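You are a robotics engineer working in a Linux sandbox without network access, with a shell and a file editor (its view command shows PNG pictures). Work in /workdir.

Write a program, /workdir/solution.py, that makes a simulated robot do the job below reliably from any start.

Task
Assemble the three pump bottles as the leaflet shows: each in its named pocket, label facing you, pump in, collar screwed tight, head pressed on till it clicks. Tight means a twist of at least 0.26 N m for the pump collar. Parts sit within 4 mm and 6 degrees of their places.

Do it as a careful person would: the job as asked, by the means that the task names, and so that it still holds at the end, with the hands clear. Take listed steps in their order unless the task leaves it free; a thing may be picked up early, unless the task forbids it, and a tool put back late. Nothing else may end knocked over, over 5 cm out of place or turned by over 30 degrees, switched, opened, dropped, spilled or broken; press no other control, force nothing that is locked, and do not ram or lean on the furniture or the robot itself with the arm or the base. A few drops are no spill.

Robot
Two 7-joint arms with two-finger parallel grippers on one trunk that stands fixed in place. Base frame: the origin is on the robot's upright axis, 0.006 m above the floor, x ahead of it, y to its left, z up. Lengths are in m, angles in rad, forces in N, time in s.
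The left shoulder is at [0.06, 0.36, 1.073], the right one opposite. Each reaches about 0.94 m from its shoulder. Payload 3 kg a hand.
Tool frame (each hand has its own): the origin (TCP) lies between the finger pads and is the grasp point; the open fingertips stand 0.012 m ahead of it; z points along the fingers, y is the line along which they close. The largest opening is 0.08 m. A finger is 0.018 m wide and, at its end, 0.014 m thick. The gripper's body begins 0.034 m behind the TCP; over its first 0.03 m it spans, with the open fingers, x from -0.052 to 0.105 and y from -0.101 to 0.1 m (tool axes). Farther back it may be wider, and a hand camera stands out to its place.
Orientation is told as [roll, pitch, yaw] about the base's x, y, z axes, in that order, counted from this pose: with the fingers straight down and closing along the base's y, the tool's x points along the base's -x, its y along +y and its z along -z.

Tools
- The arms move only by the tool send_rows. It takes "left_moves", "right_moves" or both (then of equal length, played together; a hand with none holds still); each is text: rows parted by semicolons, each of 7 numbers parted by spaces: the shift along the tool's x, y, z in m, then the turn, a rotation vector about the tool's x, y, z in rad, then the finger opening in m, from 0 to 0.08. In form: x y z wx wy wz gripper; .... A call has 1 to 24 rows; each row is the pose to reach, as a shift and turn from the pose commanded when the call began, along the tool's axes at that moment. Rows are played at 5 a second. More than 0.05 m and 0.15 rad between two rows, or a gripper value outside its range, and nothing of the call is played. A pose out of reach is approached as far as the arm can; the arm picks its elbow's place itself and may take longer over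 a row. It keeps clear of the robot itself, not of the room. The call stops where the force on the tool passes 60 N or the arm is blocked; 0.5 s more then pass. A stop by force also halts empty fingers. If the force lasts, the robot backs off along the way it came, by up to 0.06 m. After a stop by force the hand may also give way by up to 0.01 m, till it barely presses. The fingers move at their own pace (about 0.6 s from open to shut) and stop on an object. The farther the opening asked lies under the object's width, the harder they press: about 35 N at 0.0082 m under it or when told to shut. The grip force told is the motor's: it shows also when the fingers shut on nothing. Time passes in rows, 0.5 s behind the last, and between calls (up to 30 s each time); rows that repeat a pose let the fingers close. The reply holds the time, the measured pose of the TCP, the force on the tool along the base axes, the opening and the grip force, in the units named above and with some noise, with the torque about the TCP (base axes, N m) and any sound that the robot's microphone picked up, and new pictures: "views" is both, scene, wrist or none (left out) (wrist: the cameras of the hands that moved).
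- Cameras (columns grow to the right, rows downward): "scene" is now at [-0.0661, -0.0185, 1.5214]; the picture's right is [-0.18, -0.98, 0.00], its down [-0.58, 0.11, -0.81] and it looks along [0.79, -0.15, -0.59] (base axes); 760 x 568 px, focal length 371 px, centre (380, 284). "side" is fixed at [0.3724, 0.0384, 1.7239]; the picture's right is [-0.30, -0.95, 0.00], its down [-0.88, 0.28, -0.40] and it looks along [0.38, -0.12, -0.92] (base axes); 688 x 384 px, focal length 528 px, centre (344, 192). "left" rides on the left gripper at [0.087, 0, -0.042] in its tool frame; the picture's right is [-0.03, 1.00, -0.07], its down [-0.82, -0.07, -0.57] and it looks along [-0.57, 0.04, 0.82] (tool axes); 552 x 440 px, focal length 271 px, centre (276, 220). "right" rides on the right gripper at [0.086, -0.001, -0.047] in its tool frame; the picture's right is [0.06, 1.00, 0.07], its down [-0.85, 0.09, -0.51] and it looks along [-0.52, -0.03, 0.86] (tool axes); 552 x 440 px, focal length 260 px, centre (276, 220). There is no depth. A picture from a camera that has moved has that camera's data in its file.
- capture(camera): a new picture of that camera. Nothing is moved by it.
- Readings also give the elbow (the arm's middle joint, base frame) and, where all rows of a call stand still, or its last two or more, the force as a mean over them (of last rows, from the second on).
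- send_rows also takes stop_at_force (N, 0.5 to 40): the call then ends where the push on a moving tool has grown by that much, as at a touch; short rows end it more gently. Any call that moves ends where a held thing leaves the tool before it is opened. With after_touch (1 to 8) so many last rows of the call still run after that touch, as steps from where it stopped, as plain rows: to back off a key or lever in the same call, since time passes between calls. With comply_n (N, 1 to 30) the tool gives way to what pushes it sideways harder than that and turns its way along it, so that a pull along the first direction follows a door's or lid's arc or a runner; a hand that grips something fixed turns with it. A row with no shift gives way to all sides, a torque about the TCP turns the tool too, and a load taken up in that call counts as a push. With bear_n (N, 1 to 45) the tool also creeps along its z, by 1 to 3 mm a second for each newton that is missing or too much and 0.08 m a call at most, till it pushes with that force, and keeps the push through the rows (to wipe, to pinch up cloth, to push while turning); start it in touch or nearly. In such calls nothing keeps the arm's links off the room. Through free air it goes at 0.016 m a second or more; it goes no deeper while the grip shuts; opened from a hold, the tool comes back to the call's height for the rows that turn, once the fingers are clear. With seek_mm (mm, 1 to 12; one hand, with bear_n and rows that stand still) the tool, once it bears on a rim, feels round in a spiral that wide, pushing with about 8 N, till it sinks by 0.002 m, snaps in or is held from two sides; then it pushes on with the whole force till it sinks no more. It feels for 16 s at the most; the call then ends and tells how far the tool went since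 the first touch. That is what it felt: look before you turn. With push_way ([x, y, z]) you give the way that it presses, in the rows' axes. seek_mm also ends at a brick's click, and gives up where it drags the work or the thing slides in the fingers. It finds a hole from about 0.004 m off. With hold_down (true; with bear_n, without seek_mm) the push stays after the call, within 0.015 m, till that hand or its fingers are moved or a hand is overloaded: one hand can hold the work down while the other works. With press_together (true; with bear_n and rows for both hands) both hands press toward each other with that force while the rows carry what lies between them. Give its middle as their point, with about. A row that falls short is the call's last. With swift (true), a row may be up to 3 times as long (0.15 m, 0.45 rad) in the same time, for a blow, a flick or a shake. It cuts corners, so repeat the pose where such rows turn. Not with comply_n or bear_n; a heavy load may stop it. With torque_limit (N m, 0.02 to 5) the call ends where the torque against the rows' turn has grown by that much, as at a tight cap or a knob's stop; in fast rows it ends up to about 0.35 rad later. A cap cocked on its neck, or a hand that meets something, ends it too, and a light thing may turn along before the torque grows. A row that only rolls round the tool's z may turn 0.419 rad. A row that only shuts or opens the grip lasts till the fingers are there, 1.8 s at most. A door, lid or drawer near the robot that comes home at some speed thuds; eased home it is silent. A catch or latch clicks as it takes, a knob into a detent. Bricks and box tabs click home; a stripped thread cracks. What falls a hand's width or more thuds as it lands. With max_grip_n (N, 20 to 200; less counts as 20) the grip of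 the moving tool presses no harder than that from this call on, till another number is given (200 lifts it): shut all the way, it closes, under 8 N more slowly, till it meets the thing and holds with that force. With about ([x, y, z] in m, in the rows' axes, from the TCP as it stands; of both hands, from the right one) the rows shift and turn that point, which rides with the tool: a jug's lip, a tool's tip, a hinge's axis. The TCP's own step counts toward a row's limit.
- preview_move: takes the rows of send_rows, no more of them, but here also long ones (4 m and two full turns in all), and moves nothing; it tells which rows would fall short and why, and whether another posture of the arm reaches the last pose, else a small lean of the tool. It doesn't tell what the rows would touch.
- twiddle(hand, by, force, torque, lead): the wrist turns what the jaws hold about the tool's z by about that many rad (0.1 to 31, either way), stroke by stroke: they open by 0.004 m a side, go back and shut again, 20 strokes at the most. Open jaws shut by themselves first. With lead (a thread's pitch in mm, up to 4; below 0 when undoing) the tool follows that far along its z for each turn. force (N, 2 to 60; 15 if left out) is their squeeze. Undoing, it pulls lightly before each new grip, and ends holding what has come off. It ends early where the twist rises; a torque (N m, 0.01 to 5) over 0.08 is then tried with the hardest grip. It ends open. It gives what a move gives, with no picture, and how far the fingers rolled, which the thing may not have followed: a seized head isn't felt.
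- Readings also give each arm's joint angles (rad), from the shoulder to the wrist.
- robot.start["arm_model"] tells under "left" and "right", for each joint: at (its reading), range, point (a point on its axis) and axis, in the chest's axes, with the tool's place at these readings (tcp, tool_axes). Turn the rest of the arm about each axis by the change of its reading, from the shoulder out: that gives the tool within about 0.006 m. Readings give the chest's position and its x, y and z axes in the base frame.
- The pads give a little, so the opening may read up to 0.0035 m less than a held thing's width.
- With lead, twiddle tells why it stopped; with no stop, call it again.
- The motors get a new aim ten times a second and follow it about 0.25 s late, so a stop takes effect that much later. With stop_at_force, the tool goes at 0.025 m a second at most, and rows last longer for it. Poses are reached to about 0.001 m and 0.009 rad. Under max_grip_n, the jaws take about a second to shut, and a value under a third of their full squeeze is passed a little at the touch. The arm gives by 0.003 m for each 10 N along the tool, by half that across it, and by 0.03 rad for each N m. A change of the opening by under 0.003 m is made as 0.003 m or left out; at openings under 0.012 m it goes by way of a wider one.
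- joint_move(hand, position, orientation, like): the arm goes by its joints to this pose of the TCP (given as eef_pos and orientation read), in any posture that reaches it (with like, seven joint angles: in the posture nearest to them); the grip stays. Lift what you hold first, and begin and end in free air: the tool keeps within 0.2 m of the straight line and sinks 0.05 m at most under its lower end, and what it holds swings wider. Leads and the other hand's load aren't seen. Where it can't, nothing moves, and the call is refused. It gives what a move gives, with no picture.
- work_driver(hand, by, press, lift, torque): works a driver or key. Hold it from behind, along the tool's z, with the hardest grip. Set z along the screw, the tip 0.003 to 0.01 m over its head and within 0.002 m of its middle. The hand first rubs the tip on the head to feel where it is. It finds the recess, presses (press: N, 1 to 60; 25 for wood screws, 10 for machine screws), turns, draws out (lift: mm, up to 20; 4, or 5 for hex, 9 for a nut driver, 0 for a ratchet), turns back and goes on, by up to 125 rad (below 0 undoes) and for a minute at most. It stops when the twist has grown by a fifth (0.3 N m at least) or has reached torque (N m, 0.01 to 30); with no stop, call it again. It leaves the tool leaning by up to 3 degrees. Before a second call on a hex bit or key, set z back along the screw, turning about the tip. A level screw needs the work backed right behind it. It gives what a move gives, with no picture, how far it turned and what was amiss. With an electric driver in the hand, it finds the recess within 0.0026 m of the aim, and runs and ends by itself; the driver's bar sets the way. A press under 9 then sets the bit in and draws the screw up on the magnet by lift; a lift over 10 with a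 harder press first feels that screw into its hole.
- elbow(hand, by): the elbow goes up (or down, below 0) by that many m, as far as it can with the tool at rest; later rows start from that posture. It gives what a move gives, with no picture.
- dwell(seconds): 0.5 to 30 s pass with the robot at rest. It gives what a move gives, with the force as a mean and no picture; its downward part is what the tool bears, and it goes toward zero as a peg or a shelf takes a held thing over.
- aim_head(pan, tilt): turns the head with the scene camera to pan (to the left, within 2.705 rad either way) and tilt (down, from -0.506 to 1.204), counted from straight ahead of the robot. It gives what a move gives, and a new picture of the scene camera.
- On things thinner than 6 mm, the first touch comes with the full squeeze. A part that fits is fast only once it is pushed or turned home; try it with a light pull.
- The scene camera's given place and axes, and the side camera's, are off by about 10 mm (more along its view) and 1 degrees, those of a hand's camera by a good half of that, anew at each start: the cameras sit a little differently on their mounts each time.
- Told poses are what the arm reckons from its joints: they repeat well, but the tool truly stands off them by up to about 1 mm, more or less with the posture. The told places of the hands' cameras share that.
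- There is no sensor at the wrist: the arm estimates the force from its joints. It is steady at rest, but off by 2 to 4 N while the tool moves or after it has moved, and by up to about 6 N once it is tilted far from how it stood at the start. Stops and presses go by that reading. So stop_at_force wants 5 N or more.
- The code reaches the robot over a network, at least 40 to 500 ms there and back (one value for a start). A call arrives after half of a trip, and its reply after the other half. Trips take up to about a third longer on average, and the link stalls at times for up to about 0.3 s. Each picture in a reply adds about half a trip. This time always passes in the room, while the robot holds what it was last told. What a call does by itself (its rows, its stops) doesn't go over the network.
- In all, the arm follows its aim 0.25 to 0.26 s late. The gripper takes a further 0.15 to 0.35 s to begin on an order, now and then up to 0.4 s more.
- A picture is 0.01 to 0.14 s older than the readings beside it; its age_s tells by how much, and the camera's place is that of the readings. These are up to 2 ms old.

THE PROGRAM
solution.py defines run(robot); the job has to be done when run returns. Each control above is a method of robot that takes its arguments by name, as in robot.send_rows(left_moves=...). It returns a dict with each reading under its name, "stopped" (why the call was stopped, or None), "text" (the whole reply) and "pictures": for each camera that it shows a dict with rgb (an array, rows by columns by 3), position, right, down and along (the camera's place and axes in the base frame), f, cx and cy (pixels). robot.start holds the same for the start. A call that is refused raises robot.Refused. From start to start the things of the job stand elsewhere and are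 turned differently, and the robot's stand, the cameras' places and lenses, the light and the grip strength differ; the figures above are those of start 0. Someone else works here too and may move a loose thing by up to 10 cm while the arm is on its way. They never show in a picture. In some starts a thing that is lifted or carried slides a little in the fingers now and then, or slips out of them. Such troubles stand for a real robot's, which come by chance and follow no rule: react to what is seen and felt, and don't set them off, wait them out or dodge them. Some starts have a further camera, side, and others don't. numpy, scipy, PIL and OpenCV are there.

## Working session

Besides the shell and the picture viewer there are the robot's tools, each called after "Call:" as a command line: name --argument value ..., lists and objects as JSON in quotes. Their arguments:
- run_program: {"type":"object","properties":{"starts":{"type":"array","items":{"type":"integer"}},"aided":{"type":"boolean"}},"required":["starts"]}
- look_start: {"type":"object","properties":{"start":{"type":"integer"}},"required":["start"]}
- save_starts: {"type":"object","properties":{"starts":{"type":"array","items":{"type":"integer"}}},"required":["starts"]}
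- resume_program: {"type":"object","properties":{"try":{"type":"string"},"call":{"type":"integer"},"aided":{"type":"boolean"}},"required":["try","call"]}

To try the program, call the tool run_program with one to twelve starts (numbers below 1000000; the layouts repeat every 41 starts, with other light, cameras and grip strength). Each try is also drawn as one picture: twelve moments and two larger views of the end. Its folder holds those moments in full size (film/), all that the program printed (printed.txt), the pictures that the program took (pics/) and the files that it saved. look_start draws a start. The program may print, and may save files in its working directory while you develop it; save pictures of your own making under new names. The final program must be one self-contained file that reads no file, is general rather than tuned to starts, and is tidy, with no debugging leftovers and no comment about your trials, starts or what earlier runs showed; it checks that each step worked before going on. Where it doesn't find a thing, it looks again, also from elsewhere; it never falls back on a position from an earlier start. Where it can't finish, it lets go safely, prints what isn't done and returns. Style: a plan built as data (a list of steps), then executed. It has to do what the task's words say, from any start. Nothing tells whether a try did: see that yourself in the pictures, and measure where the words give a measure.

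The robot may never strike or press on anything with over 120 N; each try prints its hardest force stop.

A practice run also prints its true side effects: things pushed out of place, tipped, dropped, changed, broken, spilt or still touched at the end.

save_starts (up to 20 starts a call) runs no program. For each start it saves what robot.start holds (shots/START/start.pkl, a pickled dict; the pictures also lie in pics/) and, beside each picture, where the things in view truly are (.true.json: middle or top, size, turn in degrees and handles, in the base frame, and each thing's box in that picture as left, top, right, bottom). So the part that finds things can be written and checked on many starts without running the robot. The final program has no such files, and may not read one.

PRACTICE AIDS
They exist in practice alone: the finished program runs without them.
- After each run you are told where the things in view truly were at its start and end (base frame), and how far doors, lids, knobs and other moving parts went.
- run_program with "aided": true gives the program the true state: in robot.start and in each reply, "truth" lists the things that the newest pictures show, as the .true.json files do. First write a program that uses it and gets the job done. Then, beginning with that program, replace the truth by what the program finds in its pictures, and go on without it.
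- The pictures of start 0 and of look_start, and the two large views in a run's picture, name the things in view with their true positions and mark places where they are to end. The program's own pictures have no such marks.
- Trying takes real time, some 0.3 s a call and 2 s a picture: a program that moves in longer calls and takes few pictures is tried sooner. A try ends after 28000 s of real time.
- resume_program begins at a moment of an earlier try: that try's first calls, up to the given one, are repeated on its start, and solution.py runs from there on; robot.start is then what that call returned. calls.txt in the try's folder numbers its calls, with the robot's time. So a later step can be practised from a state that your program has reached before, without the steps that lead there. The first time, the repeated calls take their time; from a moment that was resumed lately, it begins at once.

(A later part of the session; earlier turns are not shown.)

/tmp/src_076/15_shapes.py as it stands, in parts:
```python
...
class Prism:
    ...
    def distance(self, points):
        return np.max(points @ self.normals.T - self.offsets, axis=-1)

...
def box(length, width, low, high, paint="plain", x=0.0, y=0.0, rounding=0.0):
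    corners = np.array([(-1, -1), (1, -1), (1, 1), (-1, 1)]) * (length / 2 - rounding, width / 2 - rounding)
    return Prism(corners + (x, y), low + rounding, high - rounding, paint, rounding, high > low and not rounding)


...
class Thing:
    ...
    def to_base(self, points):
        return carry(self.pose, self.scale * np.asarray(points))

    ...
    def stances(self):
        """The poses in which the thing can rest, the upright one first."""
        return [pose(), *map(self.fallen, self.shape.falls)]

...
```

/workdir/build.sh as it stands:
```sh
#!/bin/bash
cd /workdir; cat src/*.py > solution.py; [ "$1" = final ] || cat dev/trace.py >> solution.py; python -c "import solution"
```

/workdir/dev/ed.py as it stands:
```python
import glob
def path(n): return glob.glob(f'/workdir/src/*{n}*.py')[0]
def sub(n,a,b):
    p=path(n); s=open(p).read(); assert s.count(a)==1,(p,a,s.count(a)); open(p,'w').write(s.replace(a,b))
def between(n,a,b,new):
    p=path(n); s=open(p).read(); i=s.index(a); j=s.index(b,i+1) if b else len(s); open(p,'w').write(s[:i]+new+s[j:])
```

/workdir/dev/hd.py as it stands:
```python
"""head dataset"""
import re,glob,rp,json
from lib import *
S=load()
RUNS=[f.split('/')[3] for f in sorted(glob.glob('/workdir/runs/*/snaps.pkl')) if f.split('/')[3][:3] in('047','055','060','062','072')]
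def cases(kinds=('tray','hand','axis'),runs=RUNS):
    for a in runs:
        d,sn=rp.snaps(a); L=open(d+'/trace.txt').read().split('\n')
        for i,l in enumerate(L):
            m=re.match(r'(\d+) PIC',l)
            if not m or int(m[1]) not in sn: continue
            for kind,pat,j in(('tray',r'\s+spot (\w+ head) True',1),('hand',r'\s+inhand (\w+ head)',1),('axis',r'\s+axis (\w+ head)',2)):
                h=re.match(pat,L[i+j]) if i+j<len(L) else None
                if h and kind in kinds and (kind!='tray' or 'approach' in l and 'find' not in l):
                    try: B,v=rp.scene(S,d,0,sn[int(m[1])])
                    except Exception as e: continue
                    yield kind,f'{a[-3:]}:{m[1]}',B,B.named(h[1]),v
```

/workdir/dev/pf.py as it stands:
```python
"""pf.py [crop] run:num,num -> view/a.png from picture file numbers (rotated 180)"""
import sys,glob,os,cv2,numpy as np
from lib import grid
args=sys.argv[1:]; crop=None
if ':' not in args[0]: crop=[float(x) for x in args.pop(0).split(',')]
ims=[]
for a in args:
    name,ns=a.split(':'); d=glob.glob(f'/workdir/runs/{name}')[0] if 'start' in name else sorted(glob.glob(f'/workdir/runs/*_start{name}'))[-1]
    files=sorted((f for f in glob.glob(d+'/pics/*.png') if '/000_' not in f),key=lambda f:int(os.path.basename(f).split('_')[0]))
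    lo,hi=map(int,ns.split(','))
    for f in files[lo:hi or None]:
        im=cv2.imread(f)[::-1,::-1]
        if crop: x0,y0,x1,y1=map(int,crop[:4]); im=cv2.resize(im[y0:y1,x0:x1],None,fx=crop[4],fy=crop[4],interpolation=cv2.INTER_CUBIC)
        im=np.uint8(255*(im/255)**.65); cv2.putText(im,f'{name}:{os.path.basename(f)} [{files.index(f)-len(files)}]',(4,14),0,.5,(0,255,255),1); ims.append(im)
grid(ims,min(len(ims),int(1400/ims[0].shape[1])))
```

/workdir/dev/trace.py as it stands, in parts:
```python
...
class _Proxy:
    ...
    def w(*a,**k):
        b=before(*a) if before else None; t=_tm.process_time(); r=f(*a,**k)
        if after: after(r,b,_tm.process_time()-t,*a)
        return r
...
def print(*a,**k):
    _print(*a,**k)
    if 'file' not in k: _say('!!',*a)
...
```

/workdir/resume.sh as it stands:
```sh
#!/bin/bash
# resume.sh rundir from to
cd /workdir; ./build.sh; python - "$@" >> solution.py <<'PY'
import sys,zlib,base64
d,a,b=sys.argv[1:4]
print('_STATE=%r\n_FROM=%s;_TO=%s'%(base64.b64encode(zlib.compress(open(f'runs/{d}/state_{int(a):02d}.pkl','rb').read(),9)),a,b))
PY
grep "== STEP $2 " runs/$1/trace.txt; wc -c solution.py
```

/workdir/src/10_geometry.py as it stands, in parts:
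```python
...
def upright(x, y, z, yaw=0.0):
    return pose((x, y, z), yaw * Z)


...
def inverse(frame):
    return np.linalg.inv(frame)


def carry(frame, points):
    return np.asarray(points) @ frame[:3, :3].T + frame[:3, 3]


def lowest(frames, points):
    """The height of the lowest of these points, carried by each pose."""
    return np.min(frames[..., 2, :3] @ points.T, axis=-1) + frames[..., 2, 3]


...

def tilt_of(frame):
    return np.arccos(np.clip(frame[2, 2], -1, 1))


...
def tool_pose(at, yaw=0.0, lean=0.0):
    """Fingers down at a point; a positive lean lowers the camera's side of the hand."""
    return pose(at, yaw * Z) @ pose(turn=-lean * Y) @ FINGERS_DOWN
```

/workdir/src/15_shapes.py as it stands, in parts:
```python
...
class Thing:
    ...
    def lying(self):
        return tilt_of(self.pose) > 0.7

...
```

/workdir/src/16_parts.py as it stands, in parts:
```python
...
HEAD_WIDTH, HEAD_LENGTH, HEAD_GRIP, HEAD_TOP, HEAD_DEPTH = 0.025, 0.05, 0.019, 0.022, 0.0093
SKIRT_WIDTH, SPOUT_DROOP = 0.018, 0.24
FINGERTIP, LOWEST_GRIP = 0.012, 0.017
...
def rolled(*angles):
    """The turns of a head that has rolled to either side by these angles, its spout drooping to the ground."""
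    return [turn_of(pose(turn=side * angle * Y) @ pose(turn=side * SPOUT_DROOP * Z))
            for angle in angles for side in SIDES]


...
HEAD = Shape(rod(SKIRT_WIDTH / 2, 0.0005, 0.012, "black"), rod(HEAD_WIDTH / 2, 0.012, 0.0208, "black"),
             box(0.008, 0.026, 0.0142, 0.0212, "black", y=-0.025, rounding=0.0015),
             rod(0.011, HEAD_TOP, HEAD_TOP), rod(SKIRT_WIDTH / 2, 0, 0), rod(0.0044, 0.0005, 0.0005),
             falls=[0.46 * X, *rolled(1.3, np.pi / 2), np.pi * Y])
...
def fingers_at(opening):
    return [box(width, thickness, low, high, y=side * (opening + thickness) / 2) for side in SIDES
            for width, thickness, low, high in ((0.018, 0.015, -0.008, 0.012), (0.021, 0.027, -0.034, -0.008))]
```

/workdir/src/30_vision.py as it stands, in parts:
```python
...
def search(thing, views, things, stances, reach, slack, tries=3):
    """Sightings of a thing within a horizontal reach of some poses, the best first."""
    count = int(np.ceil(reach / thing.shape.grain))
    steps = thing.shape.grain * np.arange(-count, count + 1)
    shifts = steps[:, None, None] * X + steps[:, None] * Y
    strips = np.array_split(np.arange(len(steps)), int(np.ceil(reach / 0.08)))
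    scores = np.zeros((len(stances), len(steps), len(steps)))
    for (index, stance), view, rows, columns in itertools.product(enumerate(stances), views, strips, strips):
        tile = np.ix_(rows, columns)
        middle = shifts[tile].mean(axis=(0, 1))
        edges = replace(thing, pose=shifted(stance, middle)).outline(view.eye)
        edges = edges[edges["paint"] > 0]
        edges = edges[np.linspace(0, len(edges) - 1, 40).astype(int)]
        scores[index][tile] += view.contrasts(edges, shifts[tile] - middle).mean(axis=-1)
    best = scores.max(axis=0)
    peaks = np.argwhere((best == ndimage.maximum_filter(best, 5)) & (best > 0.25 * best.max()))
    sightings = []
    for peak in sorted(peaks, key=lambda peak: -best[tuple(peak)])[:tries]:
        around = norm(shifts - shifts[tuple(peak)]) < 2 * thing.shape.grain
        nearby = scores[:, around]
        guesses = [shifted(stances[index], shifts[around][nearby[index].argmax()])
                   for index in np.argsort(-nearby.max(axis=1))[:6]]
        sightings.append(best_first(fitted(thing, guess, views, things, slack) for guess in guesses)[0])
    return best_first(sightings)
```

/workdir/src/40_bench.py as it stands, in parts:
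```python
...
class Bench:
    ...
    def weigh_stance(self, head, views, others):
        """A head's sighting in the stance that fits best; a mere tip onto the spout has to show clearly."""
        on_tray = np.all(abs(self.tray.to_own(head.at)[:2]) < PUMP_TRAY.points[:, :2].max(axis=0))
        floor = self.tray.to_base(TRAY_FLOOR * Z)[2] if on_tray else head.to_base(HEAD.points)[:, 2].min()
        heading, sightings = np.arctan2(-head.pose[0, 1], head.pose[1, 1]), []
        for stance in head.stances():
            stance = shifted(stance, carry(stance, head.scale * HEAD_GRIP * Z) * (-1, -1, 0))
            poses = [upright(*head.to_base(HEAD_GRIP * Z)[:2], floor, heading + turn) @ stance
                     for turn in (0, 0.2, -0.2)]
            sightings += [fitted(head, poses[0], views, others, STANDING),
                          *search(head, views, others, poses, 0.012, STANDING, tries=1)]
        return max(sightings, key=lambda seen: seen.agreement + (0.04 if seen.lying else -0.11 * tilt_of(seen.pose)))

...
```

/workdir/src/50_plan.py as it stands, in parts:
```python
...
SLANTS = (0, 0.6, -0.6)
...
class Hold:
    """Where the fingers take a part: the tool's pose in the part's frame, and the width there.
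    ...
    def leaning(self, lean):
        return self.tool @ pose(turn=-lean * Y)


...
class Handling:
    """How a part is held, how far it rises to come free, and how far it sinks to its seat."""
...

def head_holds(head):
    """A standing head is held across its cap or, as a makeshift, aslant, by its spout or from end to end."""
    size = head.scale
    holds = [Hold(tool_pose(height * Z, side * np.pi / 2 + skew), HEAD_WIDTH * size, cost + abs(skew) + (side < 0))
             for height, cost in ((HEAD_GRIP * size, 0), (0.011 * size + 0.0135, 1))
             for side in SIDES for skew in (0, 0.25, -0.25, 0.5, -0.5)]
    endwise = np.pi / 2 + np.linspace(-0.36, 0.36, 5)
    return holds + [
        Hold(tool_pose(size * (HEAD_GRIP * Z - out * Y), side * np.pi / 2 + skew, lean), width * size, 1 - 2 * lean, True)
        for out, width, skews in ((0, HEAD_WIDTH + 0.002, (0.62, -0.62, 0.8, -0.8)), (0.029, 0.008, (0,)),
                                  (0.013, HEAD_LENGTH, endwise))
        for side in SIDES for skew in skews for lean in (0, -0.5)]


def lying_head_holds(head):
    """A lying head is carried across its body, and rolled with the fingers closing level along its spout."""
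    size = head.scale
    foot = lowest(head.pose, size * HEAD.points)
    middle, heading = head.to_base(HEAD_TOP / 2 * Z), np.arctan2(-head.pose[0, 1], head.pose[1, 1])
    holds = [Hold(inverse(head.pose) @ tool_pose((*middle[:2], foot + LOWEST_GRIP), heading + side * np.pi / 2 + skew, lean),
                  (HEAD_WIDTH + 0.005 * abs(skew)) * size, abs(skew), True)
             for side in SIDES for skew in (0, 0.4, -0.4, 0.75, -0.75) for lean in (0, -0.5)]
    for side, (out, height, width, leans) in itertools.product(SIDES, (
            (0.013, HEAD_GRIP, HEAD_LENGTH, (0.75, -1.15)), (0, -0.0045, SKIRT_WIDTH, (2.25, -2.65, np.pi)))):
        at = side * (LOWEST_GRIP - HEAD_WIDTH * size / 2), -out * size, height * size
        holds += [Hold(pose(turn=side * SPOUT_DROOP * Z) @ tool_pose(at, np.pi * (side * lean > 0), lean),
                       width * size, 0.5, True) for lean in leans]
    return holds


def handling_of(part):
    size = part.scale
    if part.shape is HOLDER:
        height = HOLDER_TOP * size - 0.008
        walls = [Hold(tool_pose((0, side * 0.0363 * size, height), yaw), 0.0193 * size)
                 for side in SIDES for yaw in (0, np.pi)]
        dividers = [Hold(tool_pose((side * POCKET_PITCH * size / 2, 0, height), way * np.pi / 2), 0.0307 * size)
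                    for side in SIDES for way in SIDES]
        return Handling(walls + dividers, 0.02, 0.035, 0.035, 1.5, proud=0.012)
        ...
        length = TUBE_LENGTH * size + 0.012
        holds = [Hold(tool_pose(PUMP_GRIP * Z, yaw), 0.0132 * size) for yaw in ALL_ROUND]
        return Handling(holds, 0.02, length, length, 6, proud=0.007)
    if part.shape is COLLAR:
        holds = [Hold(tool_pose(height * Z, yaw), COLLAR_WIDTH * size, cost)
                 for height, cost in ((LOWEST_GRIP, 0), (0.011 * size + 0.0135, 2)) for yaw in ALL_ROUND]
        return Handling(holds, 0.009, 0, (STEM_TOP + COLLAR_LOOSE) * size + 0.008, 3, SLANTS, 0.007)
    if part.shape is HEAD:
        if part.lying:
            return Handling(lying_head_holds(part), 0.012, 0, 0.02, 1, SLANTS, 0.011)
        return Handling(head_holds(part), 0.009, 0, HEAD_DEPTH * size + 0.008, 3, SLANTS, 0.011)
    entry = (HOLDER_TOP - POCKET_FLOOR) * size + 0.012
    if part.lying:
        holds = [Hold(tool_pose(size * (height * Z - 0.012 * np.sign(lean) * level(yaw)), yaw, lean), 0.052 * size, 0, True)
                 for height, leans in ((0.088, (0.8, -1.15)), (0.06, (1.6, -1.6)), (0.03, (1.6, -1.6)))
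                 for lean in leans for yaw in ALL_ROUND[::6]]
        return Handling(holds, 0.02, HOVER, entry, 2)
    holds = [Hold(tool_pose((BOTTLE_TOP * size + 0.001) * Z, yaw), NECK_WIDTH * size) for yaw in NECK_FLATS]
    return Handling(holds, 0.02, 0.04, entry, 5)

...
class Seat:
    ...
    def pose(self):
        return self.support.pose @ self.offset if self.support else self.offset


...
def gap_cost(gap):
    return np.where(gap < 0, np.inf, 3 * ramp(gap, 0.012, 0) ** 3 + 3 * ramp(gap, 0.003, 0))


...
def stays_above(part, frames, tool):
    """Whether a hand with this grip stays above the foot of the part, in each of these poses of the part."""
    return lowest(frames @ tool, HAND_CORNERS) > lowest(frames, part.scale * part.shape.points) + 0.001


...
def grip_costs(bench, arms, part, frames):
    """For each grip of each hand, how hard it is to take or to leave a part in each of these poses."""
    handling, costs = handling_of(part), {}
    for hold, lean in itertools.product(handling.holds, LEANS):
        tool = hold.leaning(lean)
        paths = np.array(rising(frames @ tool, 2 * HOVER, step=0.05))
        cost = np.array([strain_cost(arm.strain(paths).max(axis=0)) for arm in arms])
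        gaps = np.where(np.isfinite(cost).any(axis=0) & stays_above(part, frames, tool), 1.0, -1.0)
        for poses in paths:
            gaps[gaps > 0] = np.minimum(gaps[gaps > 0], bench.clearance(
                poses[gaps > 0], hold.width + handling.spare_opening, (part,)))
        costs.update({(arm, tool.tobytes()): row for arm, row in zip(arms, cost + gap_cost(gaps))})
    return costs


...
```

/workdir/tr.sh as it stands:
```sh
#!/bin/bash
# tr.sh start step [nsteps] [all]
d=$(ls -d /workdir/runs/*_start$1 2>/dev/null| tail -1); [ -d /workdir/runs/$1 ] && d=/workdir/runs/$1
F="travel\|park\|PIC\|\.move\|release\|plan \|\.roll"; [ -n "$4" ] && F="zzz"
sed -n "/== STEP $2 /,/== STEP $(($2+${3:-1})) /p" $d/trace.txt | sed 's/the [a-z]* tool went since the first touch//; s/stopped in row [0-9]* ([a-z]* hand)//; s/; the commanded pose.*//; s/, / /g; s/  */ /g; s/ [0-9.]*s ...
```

Call:
resume_program --try "076_start358" --call 468 --aided true

```text
start 358: the program ran to its end; ended at 997 s after 40 calls; force stops 0; side effects: none; picture: runs/077_start358/film.png
truly, at the start (base frame, m): stone bottle holder middle [0.778, 0.181, 0.748], turned -154.0 degrees; brown shampoo bottle middle [0.802, 0.478, 0.791], turned 33.0 degrees; pump with dip tube middle [0.758, -0.056, 0.811], turned -96.0 degrees; green conditioner bottle middle [0.685, 0.425, 0.791], turned 160.0 degrees; pump with dip tube middle [0.767, -0.127, 0.811], turned 85.0 degrees; blue body wash bottle middle [0.764, 0.557, 0.791], turned 76.0 degrees; pump with dip tube middle [0.777, -0.199, 0.811], turned -76.0 degrees; pump collar middle [0.691, -0.04, 0.743], turned 139.0 degrees; pump head middle [0.64, -0.051, 0.746], turned -54.0 degrees; pump collar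 middle [0.715, -0.118, 0.743], turned -94.0 degrees; pump head middle [0.628, -0.146, 0.746], turned -59.0 degrees; pump collar middle [0.702, -0.188, 0.743], turned -84.0 degrees; pump head middle [0.657, -0.227, 0.746], turned -46.0 degrees; bottle tray middle [0.766, 0.484, 0.739], turned -118.0 degrees; pump tray middle [0.705, -0.136, 0.788], turned -82.0 degrees
truly, at the end (base frame, m): stone bottle holder middle [0.623, 0.144, 0.748], turned -87.0 degrees; brown shampoo bottle middle [0.62, 0.225, 0.796], turned -87.0 degrees; pump with dip tube middle [0.627, 0.063, 0.817], turned -90.0 degrees; green conditioner bottle middle [0.623, 0.144, 0.796], turned -87.0 degrees; pump with dip tube middle [0.62, 0.225, 0.817], turned 109.0 degrees; blue body wash bottle middle [0.627, 0.063, 0.796], turned -87.0 degrees; pump with dip tube middle [0.623, 0.143, 0.817], turned -32.0 degrees; pump collar middle [0.627, 0.063, 0.848], turned 168.0 degrees; pump head middle [0.643, -0.048, 0.746], turned -54.0 degrees; pump collar middle [0.623, 0.144, 0.848], turned -130.0 degrees; pump head middle [0.712, -0.193, 0.744], turned 52.0 degrees; pump collar middle [0.62, 0.225, 0.848], turned -45.0 degrees; pump head middle [0.608, 0.225, 0.888], turned -86.0 degrees; bottle tray middle [0.766, 0.484, 0.739], turned -118.0 degrees; pump tray middle [0.708, -0.133, 0.788], turned -82.0 degrees
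Trying to put the left head on: the fingers met something on their way to the third head.
clock 996.5 calls 40 cpu 78
```

```bash
cd /workdir; ./tr.sh 077_start358 14 1 all | head -50; cd dev; python pf.py 0,0,552,440,0.8 077_start358:0,20 2>&1 | tail -2; ls ../runs/077_start358/pics | head -30
```

```text
== STEP 14 put the left head on after call 0
 plan first head right cost 0.8 lean 0.2 at [0. 0. 0.0183] way [0. 0. 1.]
 plan second head right cost 4.7 lean 0.2 at [0. 0. 0.0241] way [0. 0. 1.]
 plan third head left cost 0.1 lean 0.0 at [0. 0. 0.0183] way [0. 0. 1.]
 plan third head left cost 0.1 lean 0.0 at [0. 0. 0.0183] way [0. 0. 1.]
1 876.0 l approach.travel.move [0.6387 -0.1395 0.8242] [0.0 0.004 0.532] F [-0.1 -1.2 0.3] M 0.08 w 0.0329 0
2 PIC left take.approach.picture
2 spot third head False 0.19 moved [0. 0. 0.] 0.0 err [-66.9 40.9 -2. ] yaw 179 tilt 0/111
3 883.0 l travel.park.move [0.5615 0.4191 1.0999] [-0.005 0.002 -0.002] F [0.2 -1.6 0.7] M 0.16 w 0.0798 0
4 885.5 l travel.park.fold [0.4206 0.4194 1.1003] [0.0 -0.003 0.0] F [1.0 -1.5 1.1] M 0.23 w 0.0798 0
5 888.8 r look.travel.move [0.5692 -0.1755 0.9959] [0.0 0.092 0.604] F [-0.4 -0.5 -0.3] M 0.08 w 0.08 0
6 PIC right find.look.picture
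7 892.8 r look.travel.move [0.5827 -0.0888 0.9933] [0.0 0.093 -0.6] F [-0.7 -1.0 -0.9] M 0.13 w 0.08 0
8 PIC right find.look.picture
8 spot third head False 0.65 moved [0. 0. 0.] 0.0 err [-28.9 80.9 0. ] yaw -14 tilt 0/0
8 spot third head True 0.65 moved [ 67.3 -37.9 8.6] 34.7 err [-0.9 0. -0. ] yaw -28 tilt 74/75
 plan third head None
 plan third head right cost 1.4 lean 1.5 at [-0.0052 0.0013 0.0121] way [-0.5 -0.1 0.9]
 plan third head right cost 1.4 lean 1.5 at [-0.0052 0.0013 0.0121] way [-0.5 -0.1 0.9]
9 925.6 r approach.travel.move [0.6787 -0.1906 0.8619] [0.002 -0.3 0.213] F [-1.0 0.5 0.4] M 0.22 w 0.04 0
10 PIC right take.approach.picture
10 spot third head True 0.69 moved [-0. 0. 0.] 0.0 err [-0.8 -0.2 -0. ] yaw -28 tilt 74/75
11 929.7 r bring.take.move [0.6787 -0.1922 0.8122] [0.002 -0.3 0.208] F [0.2 -0.8 0.6] M 0.17 w 0.04 0
12 933.5 r take.reach.feel [0.7113 -0.1861 0.7604] [0.0 -0.3 0.209] F [2.0 -0.8 1.6] M 0.15 w 0.04 0 TOUCH
13 934.9 r take.reach.feel [0.7103 -0.1861 0.7602] [-0.002 -0.298 0.218] F [1.1 0.6 1.4] M 0.05 w 0.04 0 TOUCH
!! Trying to put the left head on: the fingers met something on their way to the third head.
14 938.8 r back_off.feel [0.7099 -0.1856 0.8297] [0.001 -0.3 0.218] F [-0.1 0.3 -1.5] M 0.03 w 0.04 0
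 plan first head right cost 0.8 lean 0.2 at [0. 0. 0.0183] way [0. 0. 1.]
 plan second head right cost 4.2 lean 0.4 at [0. 0. 0.0241] way [-0.2 -0.5 0.9]
 plan third head None
 plan first head right cost 0.8 lean 0.2 at [0. 0. 0.0183] way [0. 0. 1.]
15 942.9 r approach.travel.move [0.6646 -0.2182 0.8232] [-0.002 -0.202 0.766] F [0.5 0.6 0.3] M 0.1 w 0.0329 0
16 PIC right take.approach.picture
16 spot first head True 0.69 moved [ 0. 0. -0.] -0.0 err [-0.7 -0.4 0. ] yaw 0 tilt 0/0
17 946.5 r bring.take.move [0.6684 -0.216 0.8238] [-0.002 -0.202 0.766] F [-0.8 -0.4 -0.7] M 0.1 w 0.0329 0
18 950.4 r take.reach.feel [0.6684 -0.2153 0.7537] [-0.002 -0.202 0.766] F [-0.5 -0.8 1.5] M 0.14 w 0.0329 0
19 951.8 r bring.take.grip [0.6681 -0.2152 0.7536] [0.002 -0.197 0.766] F [-0.1 -0.2 0.8] M 0.1 w 0.0228 67
20 953.9 r bring.take.move [0.6674 -0.216 0.8236] [0.002 -0.197 0.766] F [0.0 -0.2 -1.3] M 0.09 w 0.0225 67
21 958.5 r present.travel.move [0.6192 0.2249 0.9127] [0.005 -0.195 0.052] F [-1.1 -0.7 0.7] M 0.14 w 0.0225 67
22 PIC right put.present.picture
22 inhand first head 0.57 [-0. 0.3 -0.2] [-0. 0. 0.] err [-0.5 -0. 0.4] yaw -1 tilt 0/0
22 spot holder True 0.74 moved [-1.1 0.8 0. ] -0.2 err [-0.8 0.6 -0.1] yaw -0 tilt 0/0
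22 spot brown bottle True 0.76 moved [1. 0.5 0. ] 0.0 err [-0.6 -0.1 0.1] yaw -0 tilt 0/0
23 961.0 r present.settle.move [0.6196 0.2263 0.9127] [0.005 -0.195 0.044] F [0.2 0.3 0.1] M 0.13 w 0.0225 67
24 962.4 r touch.hop.move [0.6192 0.2305 0.911] [0.003 -0.195 0.044] F [-0.7 -1.1 -1.4] M 0.07 w 0.0225 66
25 964.6 r push_onto_stem.touch.feel [0.6196 0.2308 0.9046] [0.003 -0.195 0.044] F [0.0 -0.8 0.5] M 0.1 w 0.0225 67 TOUCH
26 966.1 r touch.hop.move [0.6199 0.2259 0.9082] [-0.002 -0.203 0.051] F [-0.7 -0.2 -0.6] M 0.14 w 0.0225 67
27 968.1 r push_onto_stem.touch.feel [0.6199 0.2265 0.9034] [-0.002 -0.203 0.051] F [-1.3 0.7 0.2] M 0.16 w 0.0225 67 TOUCH
28 972.9 r push_onto_stem.shove.feel [0.6197 0.2263 0.8961] [0.002 -0.209 0.049] F [-0.2 -0.5 1.7] M 0.1 w 0.0225 67 heard: snap TOUCH
29 974.2 r put.let_go.release [0.6201 0.2255 0.8949] [0.002 -0.203 0.051] F [0.9 0.2 -1.0] M 0.13 w 0.0485 0
520_left.json
520_left.png
524_right.json
524_right.png
526_right.json
526_right.png
529_right.json
529_right.png
535_right.json
535_right.png
541_right.json
541_right.png
551_right.json
551_right.png
560_left.json
560_left.png
```

```bash
cd /workdir/dev; cat pf.py; python pf.py 0,0,552,440,1.2 077_start358:520,536; ls ../runs/077_start358/film
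```

```text
"""pf.py [crop] run:num,num -> view/a.png from picture file numbers (rotated 180)"""
import sys,glob,os,cv2,numpy as np
from lib import grid
args=sys.argv[1:]; crop=None
if ':' not in args[0]: crop=[float(x) for x in args.pop(0).split(',')]
ims=[]
for a in args:
    name,ns=a.split(':'); d=glob.glob(f'/workdir/runs/{name}')[0] if 'start' in name else sorted(glob.glob(f'/workdir/runs/*_start{name}'))[-1]
    files=sorted((f for f in glob.glob(d+'/pics/*.png') if '/000_' not in f),key=lambda f:int(os.path.basename(f).split('_')[0]))
    lo,hi=map(int,ns.split(','))
    for f in files[lo:hi or None]:
        im=cv2.imread(f)[::-1,::-1]
        if crop: x0,y0,x1,y1=map(int,crop[:4]); im=cv2.resize(im[y0:y1,x0:x1],None,fx=crop[4],fy=crop[4],interpolation=cv2.INTER_CUBIC)
        im=np.uint8(255*(im/255)**.65); cv2.putText(im,f'{name}:{os.path.basename(f)} [{files.index(f)-len(files)}]',(4,14),0,.5,(0,255,255),1); ims.append(im)
grid(ims,min(len(ims),int(1400/ims[0].shape[1])))
00_0s.png
01_55s.png
02_84s.png
03_135s.png
04_173s.png
05_243s.png
06_306s.png
07_428s.png
08_529s.png
09_732s.png
10_858s.png
11_997s.pngTraceback (most recent call last):
  File "/workdir/dev/pf.py", line 15, in <module>
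    grid(ims,min(len(ims),int(1400/ims[0].shape[1])))
                                   ~~~^^^
IndexError: list index out of range
```

View /workdir/view/a.png

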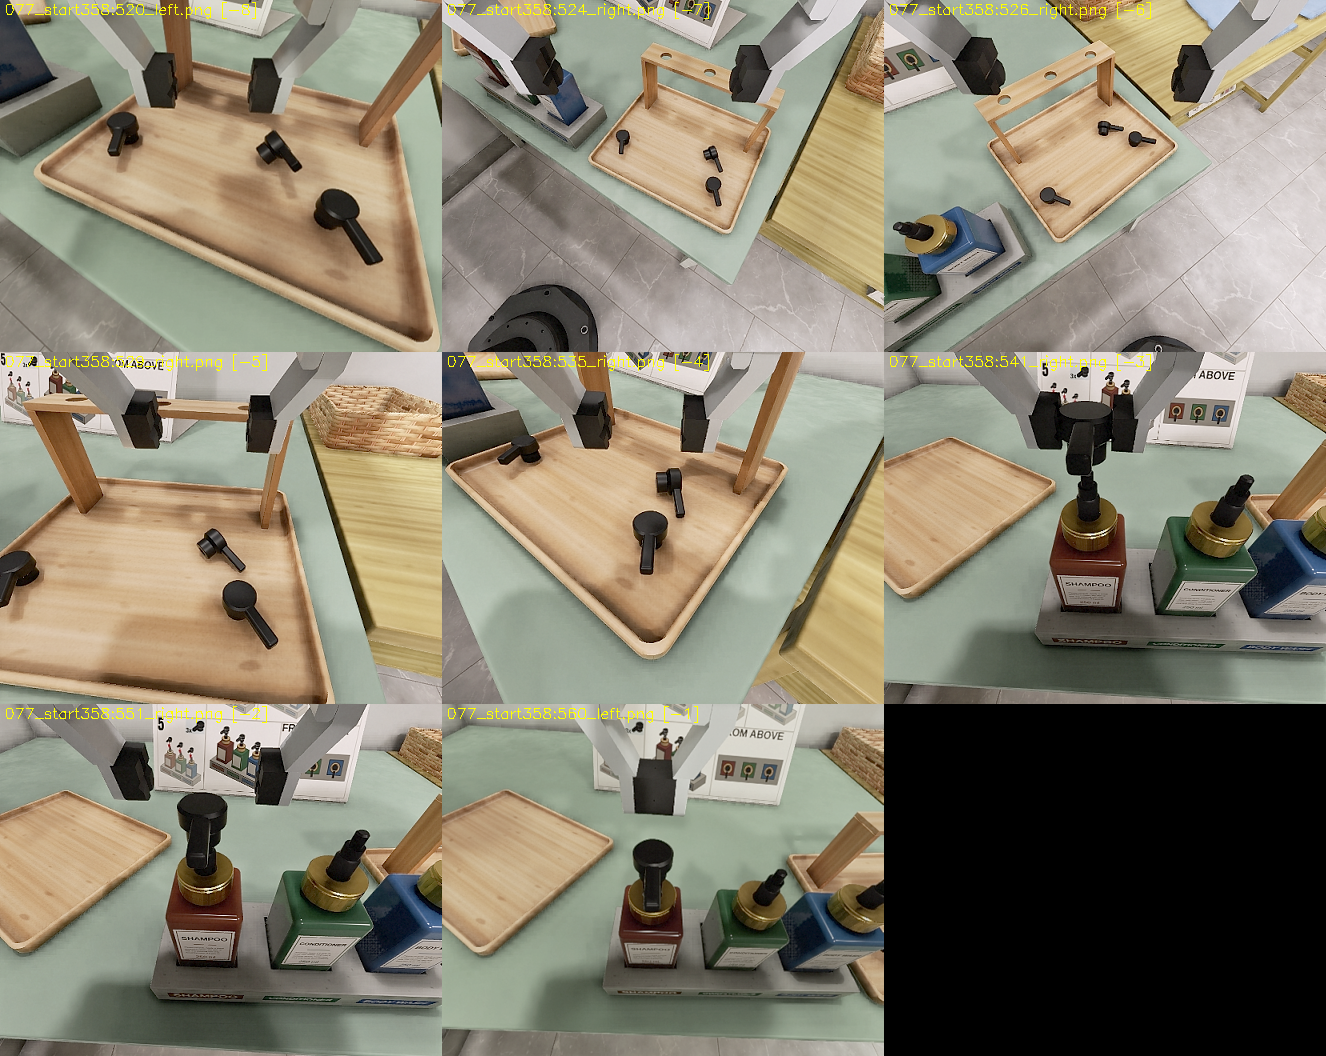

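```bash
cd /workdir/dev && python - <<'E'
from ed import *
sub('50',"head.to_base(HEAD_TOP / 2 * Z), np.arctan2","head.to_base((0, 0.0025, 0.014)), np.arctan2")
sub('50',"lying_head_holds(part), 0.012,","lying_head_holds(part), 0.014,")
E
cat > z28.py <<'E'
from hd import *
for k in (.96,1.04):
  h=S.Thing('a head',S.HEAD,scale=k)
  for st in [h.stances()[i] for i in (0,2,4,6)]:
    h.pose=st; H=S.handling_of(h); print('tilt %.2f'%S.tilt_of(st),k)
    o=[]
    for hold in H.holds:
        if not hold.makeshift: continue
        g=[];w=[]
        for l in (-.4,0,.4):
            t=hold.leaning(l)
            if not S.stays_above(h,st,t): continue
            P=S.carry(S.inverse(t),k*S.HEAD.points)
            g.append(min(p.distance(P).min() for p in S.fingers_at(round(hold.width+H.spare_opening,3))))
            Q=P[(abs(P[:,0])<.009)&(P[:,2]<.011)&(P[:,2]>-.008)]; w.append(np.ptp(Q[:,1])-hold.width if len(Q) else -1)
        if g: o.append('%.0f:g%.0f,w%.0f..%.0f'%(hold.width*1e3,min(g)*1e3,min(w)*1e3,max(w)*1e3))
    print(' '.join(dict.fromkeys(o)))
E
python z28.py
```

```text
tilt 0.00 0.96
26:g3,w-2..-2 26:g-0,w-2..-2 26:g0,w0..2 26:g-2,w0..2 26:g2,w-2..-2 26:g-0,w0..4 8:g4,w0..0 8:g2,w0..0 8:g0,w0..0 48:g5,w-1..-1 48:g4,w1..1
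tilt 1.30 0.96
24:g4,w1..1 26:g5,w1..1 26:g5,w-0..1 26:g4,w2..2 28:g2,w2..4 28:g2,w1..4 28:g4,w1..1 28:g1,w3..5 48:g6,w0..0
tilt 1.57 0.96
24:g6,w-3..-3 26:g5,w0..1 26:g4,w1..1 28:g0,w2..6 28:g2,w2..3 28:g4,w1..1 26:g5,w1..1 28:g-0,w4..6 48:g6,w0..0 17:g4,w0..0 17:g3,w0..0
tilt 3.14 0.96
24:g7,w0..0 26:g7,w-2..-2 28:g2,w-3..-3 28:g5,w-3..-3 28:g3,w-3..-3 17:g3,w0..0 17:g4,w0..0
tilt 0.00 1.04
28:g3,w-2..-2 28:g0,w-2..-2 28:g1,w0..2 28:g-3,w-1..2 28:g0,w0..2 8:g4,w0..0 8:g3,w0..0 8:g1,w0..0 52:g5,w-1..-1 52:g4,w1..1
tilt 1.30 1.04
26:g4,w1..1 28:g5,w1..1 28:g5,w-0..1 28:g3,w2..2 30:g1,w2..4 30:g4,w1..1 30:g1,w3..4 52:g6,w0..0
tilt 1.57 1.04
26:g6,w-4..-4 28:g5,w0..1 28:g3,w1..1 30:g1,w2..4 30:g2,w2..4 30:g4,w1..1 28:g5,w1..1 30:g1,w4..6 52:g6,w0..0 19:g5,w0..0 19:g3,w0..0
tilt 3.14 1.04
26:g7,w0..0 28:g7,w-2..-2 30:g2,w-4..-4 30:g5,w-4..-4 30:g3,w-4..-4 19:g3,w0..0 19:g4,w0..0
```

```bash
cd /workdir/dev && python - <<'E'
from ed import *
between('50','def head_holds','def handling_of','''def head_holds(head):
    """A head goes onto its stem held across its cap.

    As a makeshift it is carried across its body, by its spout or end to end, and rolled about its spout.
    """
    size, endwise = head.scale, np.pi / 2 + np.linspace(-0.36, 0.36, 5)
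    height = lowest(head.pose, size * HEAD.points) + LOWEST_GRIP
    flat = inverse(head.pose) @ upright(*head.to_base((0, 0.0025, 0.014))[:2], height, heading_of(head.pose))
    holds = [Hold(flat @ tool_pose(-out * size * Y, side * np.pi / 2 + skew, lean), width * size, cost - lean, True)
             for out, width, cost, skews in ((0, HEAD_WIDTH, 0.3, (0, 0.3, -0.3) * head.lying),
                                             (0, HEAD_WIDTH + 0.003, 0.7, (0.6, -0.6)),
                                             (0, HEAD_WIDTH + 0.003, 1.2, (0.77, -0.77)),
                                             (0.031, SPOUT_WIDTH, 1 + 2 * head.lying, (0,)),
                                             (0.0155, HEAD_LENGTH, 1 + 2 * head.lying, endwise))
             for side in SIDES for skew in skews for lean in (0, -0.5)]
    if not head.lying:
        return [Hold(tool_pose(height * Z, side * np.pi / 2 + skew), HEAD_WIDTH * size, cost + abs(skew) + (side < 0))
                for height, cost in ((HEAD_GRIP * size, 0), (0.011 * size + 0.0135, 1))
                for side in SIDES for skew in (0, 0.25, -0.25, 0.5, -0.5)] + holds
    for side, (out, height, width, leans) in itertools.product(SIDES, (
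            (0.013, HEAD_GRIP, HEAD_LENGTH, (0.75, -1.15)), (0, -0.0045, SKIRT_WIDTH, (2.25, -2.65, np.pi)))):
        at = side * (LOWEST_GRIP - HEAD_WIDTH * size / 2), -out * size, height * size
        holds += [Hold(pose(turn=side * SPOUT_DROOP * Z) @ tool_pose(at, np.pi * (side * lean > 0), lean),
                       width * size, 1, True) for lean in leans]
    return holds


''')
sub('50','''        if part.lying:
            return Handling(lying_head_holds(part), 0.014, 0, 0.02, 1, SLANTS, 0.011)
        return Handling(head_holds(part), 0.009, 0, HEAD_DEPTH * size + 0.008, 3, SLANTS, 0.011)
''','''        spare, lean_cost = (0.014, 1) if part.lying else (0.009, 3)
        return Handling(head_holds(part), spare, 0, HEAD_DEPTH * size + 0.008, lean_cost, SLANTS, 0.011)
''')
sub('10','def tilt_of','''def heading_of(frame):
    """The yaw of a thing's front, however it is rolled."""
    return np.arctan2(-frame[0, 1], frame[1, 1])


def tilt_of''')
sub('40','''        heading, sightings = np.arctan2(-head.pose[0, 1], head.pose[1, 1]), []
''','''        sightings = []
''')
sub('40','floor, heading + turn) @ stance','floor, heading_of(head.pose) + turn) @ stance')
sub('16','SKIRT_WIDTH, SPOUT_DROOP = 0.018, 0.24','SKIRT_WIDTH, SPOUT_WIDTH, SPOUT_DROOP = 0.018, 0.008, 0.24')
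sub('16','box(0.008, 0.026, 0.0142','box(SPOUT_WIDTH, 0.026, 0.0142')
sub('15','return tilt_of(self.pose) > 0.7','return bool(tilt_of(self.pose) > 0.7)')
sub('50','for arm, row in zip(arms, cost + gap_cost(gaps))','for arm, row in zip(arms, cost + gap_cost(gaps) + hold.cost / 2)')
E
python z28.py | head -8; python z26.py; cd ..; ./resume.sh 076_start358 14 24
```

```text
tilt 0.00 0.96
27:g3,w-3..-3 27:g-0,w-3..-3 27:g1,w-3..-1 27:g-3,w-2..-1 27:g-3,w-3..-1 27:g1,w-2..1 27:g1,w-3..1 8:g4,w0..0 8:g2,w0..0 8:g-0,w0..0 48:g5,w-1..-1 48:g4,w1..1
tilt 1.30 0.96
24:g4,w1..1 24:g5,w2..2 24:g5,w1..2 24:g3,w3..3 27:g3,w1..2 27:g4,w1..1 27:g3,w2..2 27:g1,w3..6 27:g1,w2..4 27:g4,w2..2 27:g1,w4..6 8:g3,w-1..1 48:g6,w1..1 48:g6,w0..0 48:g6,w-7..-1 48:g6,w-4..-1 48:g6,w-2..0 48:g6,w-9..-1
tilt 1.57 0.96
24:g6,w-3..-3 24:g5,w1..1 24:g3,w1..1 27:g3,w1..4 27:g3,w1..2 27:g4,w1..1 27:g2,w2..4 27:g0,w4..7 27:g2,w4..5 27:g4,w2..2 27:g-1,w5..7 8:g4,w-1..-1 8:g3,w-1..-1 8:g2,w-1..-1 48:g7,w1..1 48:g7,w-0..1 48:g6,w1..1 48:g6,w0..0 48:g6,w-1..0 48:g6,w-7..-1 48:g6,w-4..-1 48:g6,w-6..0 48:g6,w-9..-3 17:g4,w0..0 17:g3,w0..0
tilt 3.14 0.96
24:g7,w0..0 24:g6,w0..0 27:g4,w-3..-3 27:g6,w-3..-3 27:g5,w-3..-3 27:g2,w-3..-3 27:g3,w-3..-2 8:g5,w0..0 8:g4,w0..0 8:g3,w0..0 48:g7,w-3..-1 48:g7,w-7..-1 48:g7,w1..1 48:g6,w1..1 48:g7,w-4..-1 17:g3,w0..0 17:g4,w0..0
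   right cost 4.6 w 0.008 leans 0.40 0.40 to [-0.01 -0.02  0.01] tilt 1.30>1.30 49s
   right cost 2.2 w 0.048 leans -0.85 0.45 to [-0.   -0.03  0.  ] tilt 1.30>0.00 55s
   right cost 2.5 w 0.027 leans -0.60 -0.60 to [ 0.   -0.06  0.01] tilt 0.00>0.00 42s
   on
   left cost 2.8 w 0.047 leans -0.60 -0.60 to [ 0.07 -0.06  0.  ] tilt 0.00>0.00 46s
   on
== STEP 14 put the left head on after call 468
137042 solution.py
```

Call:
resume_program --try "076_start358" --call 468 --aided true

```text
start 358: the program ran to its end; ended at 1447 s after 156 calls; force stops 0; side effects: none; picture: runs/078_start358/film.png
truly, at the start (base frame, m): stone bottle holder middle [0.778, 0.181, 0.748], turned -154.0 degrees; brown shampoo bottle middle [0.802, 0.478, 0.791], turned 33.0 degrees; pump with dip tube middle [0.758, -0.056, 0.811], turned -96.0 degrees; green conditioner bottle middle [0.685, 0.425, 0.791], turned 160.0 degrees; pump with dip tube middle [0.767, -0.127, 0.811], turned 85.0 degrees; blue body wash bottle middle [0.764, 0.557, 0.791], turned 76.0 degrees; pump with dip tube middle [0.777, -0.199, 0.811], turned -76.0 degrees; pump collar middle [0.691, -0.04, 0.743], turned 139.0 degrees; pump head middle [0.64, -0.051, 0.746], turned -54.0 degrees; pump collar middle [0.715, -0.118, 0.743], turned -94.0 degrees; pump head middle [0.628, -0.146, 0.746], turned -59.0 degrees; pump collar middle [0.702, -0.188, 0.743], turned -84.0 degrees; pump head middle [0.657, -0.227, 0.746], turned -46.0 degrees; bottle tray middle [0.766, 0.484, 0.739], turned -118.0 degrees; pump tray middle [0.705, -0.136, 0.788], turned -82.0 degrees
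truly, at the end (base frame, m): stone bottle holder middle [0.624, 0.144, 0.748], turned -87.0 degrees; brown shampoo bottle middle [0.619, 0.225, 0.796], turned -87.0 degrees; pump with dip tube middle [0.628, 0.063, 0.817], turned -90.0 degrees; green conditioner bottle middle [0.623, 0.145, 0.796], turned -87.0 degrees; pump with dip tube middle [0.619, 0.225, 0.817], turned 109.0 degrees; blue body wash bottle middle [0.628, 0.063, 0.796], turned -87.0 degrees; pump with dip tube middle [0.624, 0.144, 0.817], turned -31.0 degrees; pump collar middle [0.628, 0.063, 0.848], turned 168.0 degrees; pump head middle [0.611, 0.144, 0.888], turned -88.0 degrees; pump collar middle [0.623, 0.145, 0.848], turned -130.0 degrees; pump head middle [0.615, 0.062, 0.888], turned -86.0 degrees; pump collar middle [0.619, 0.225, 0.848], turned -45.0 degrees; pump head middle [0.607, 0.225, 0.888], turned -87.0 degrees; pump tray middle [0.706, -0.136, 0.788], turned -82.0 degrees
Trying to put the left head on: there is no clear way for the right hand.
Trying to put the right head on: there is no clear way for the right hand.
Trying to put the right head on: there is no clear way for the right hand.
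clock 1446.5 calls 156 cpu 685
```

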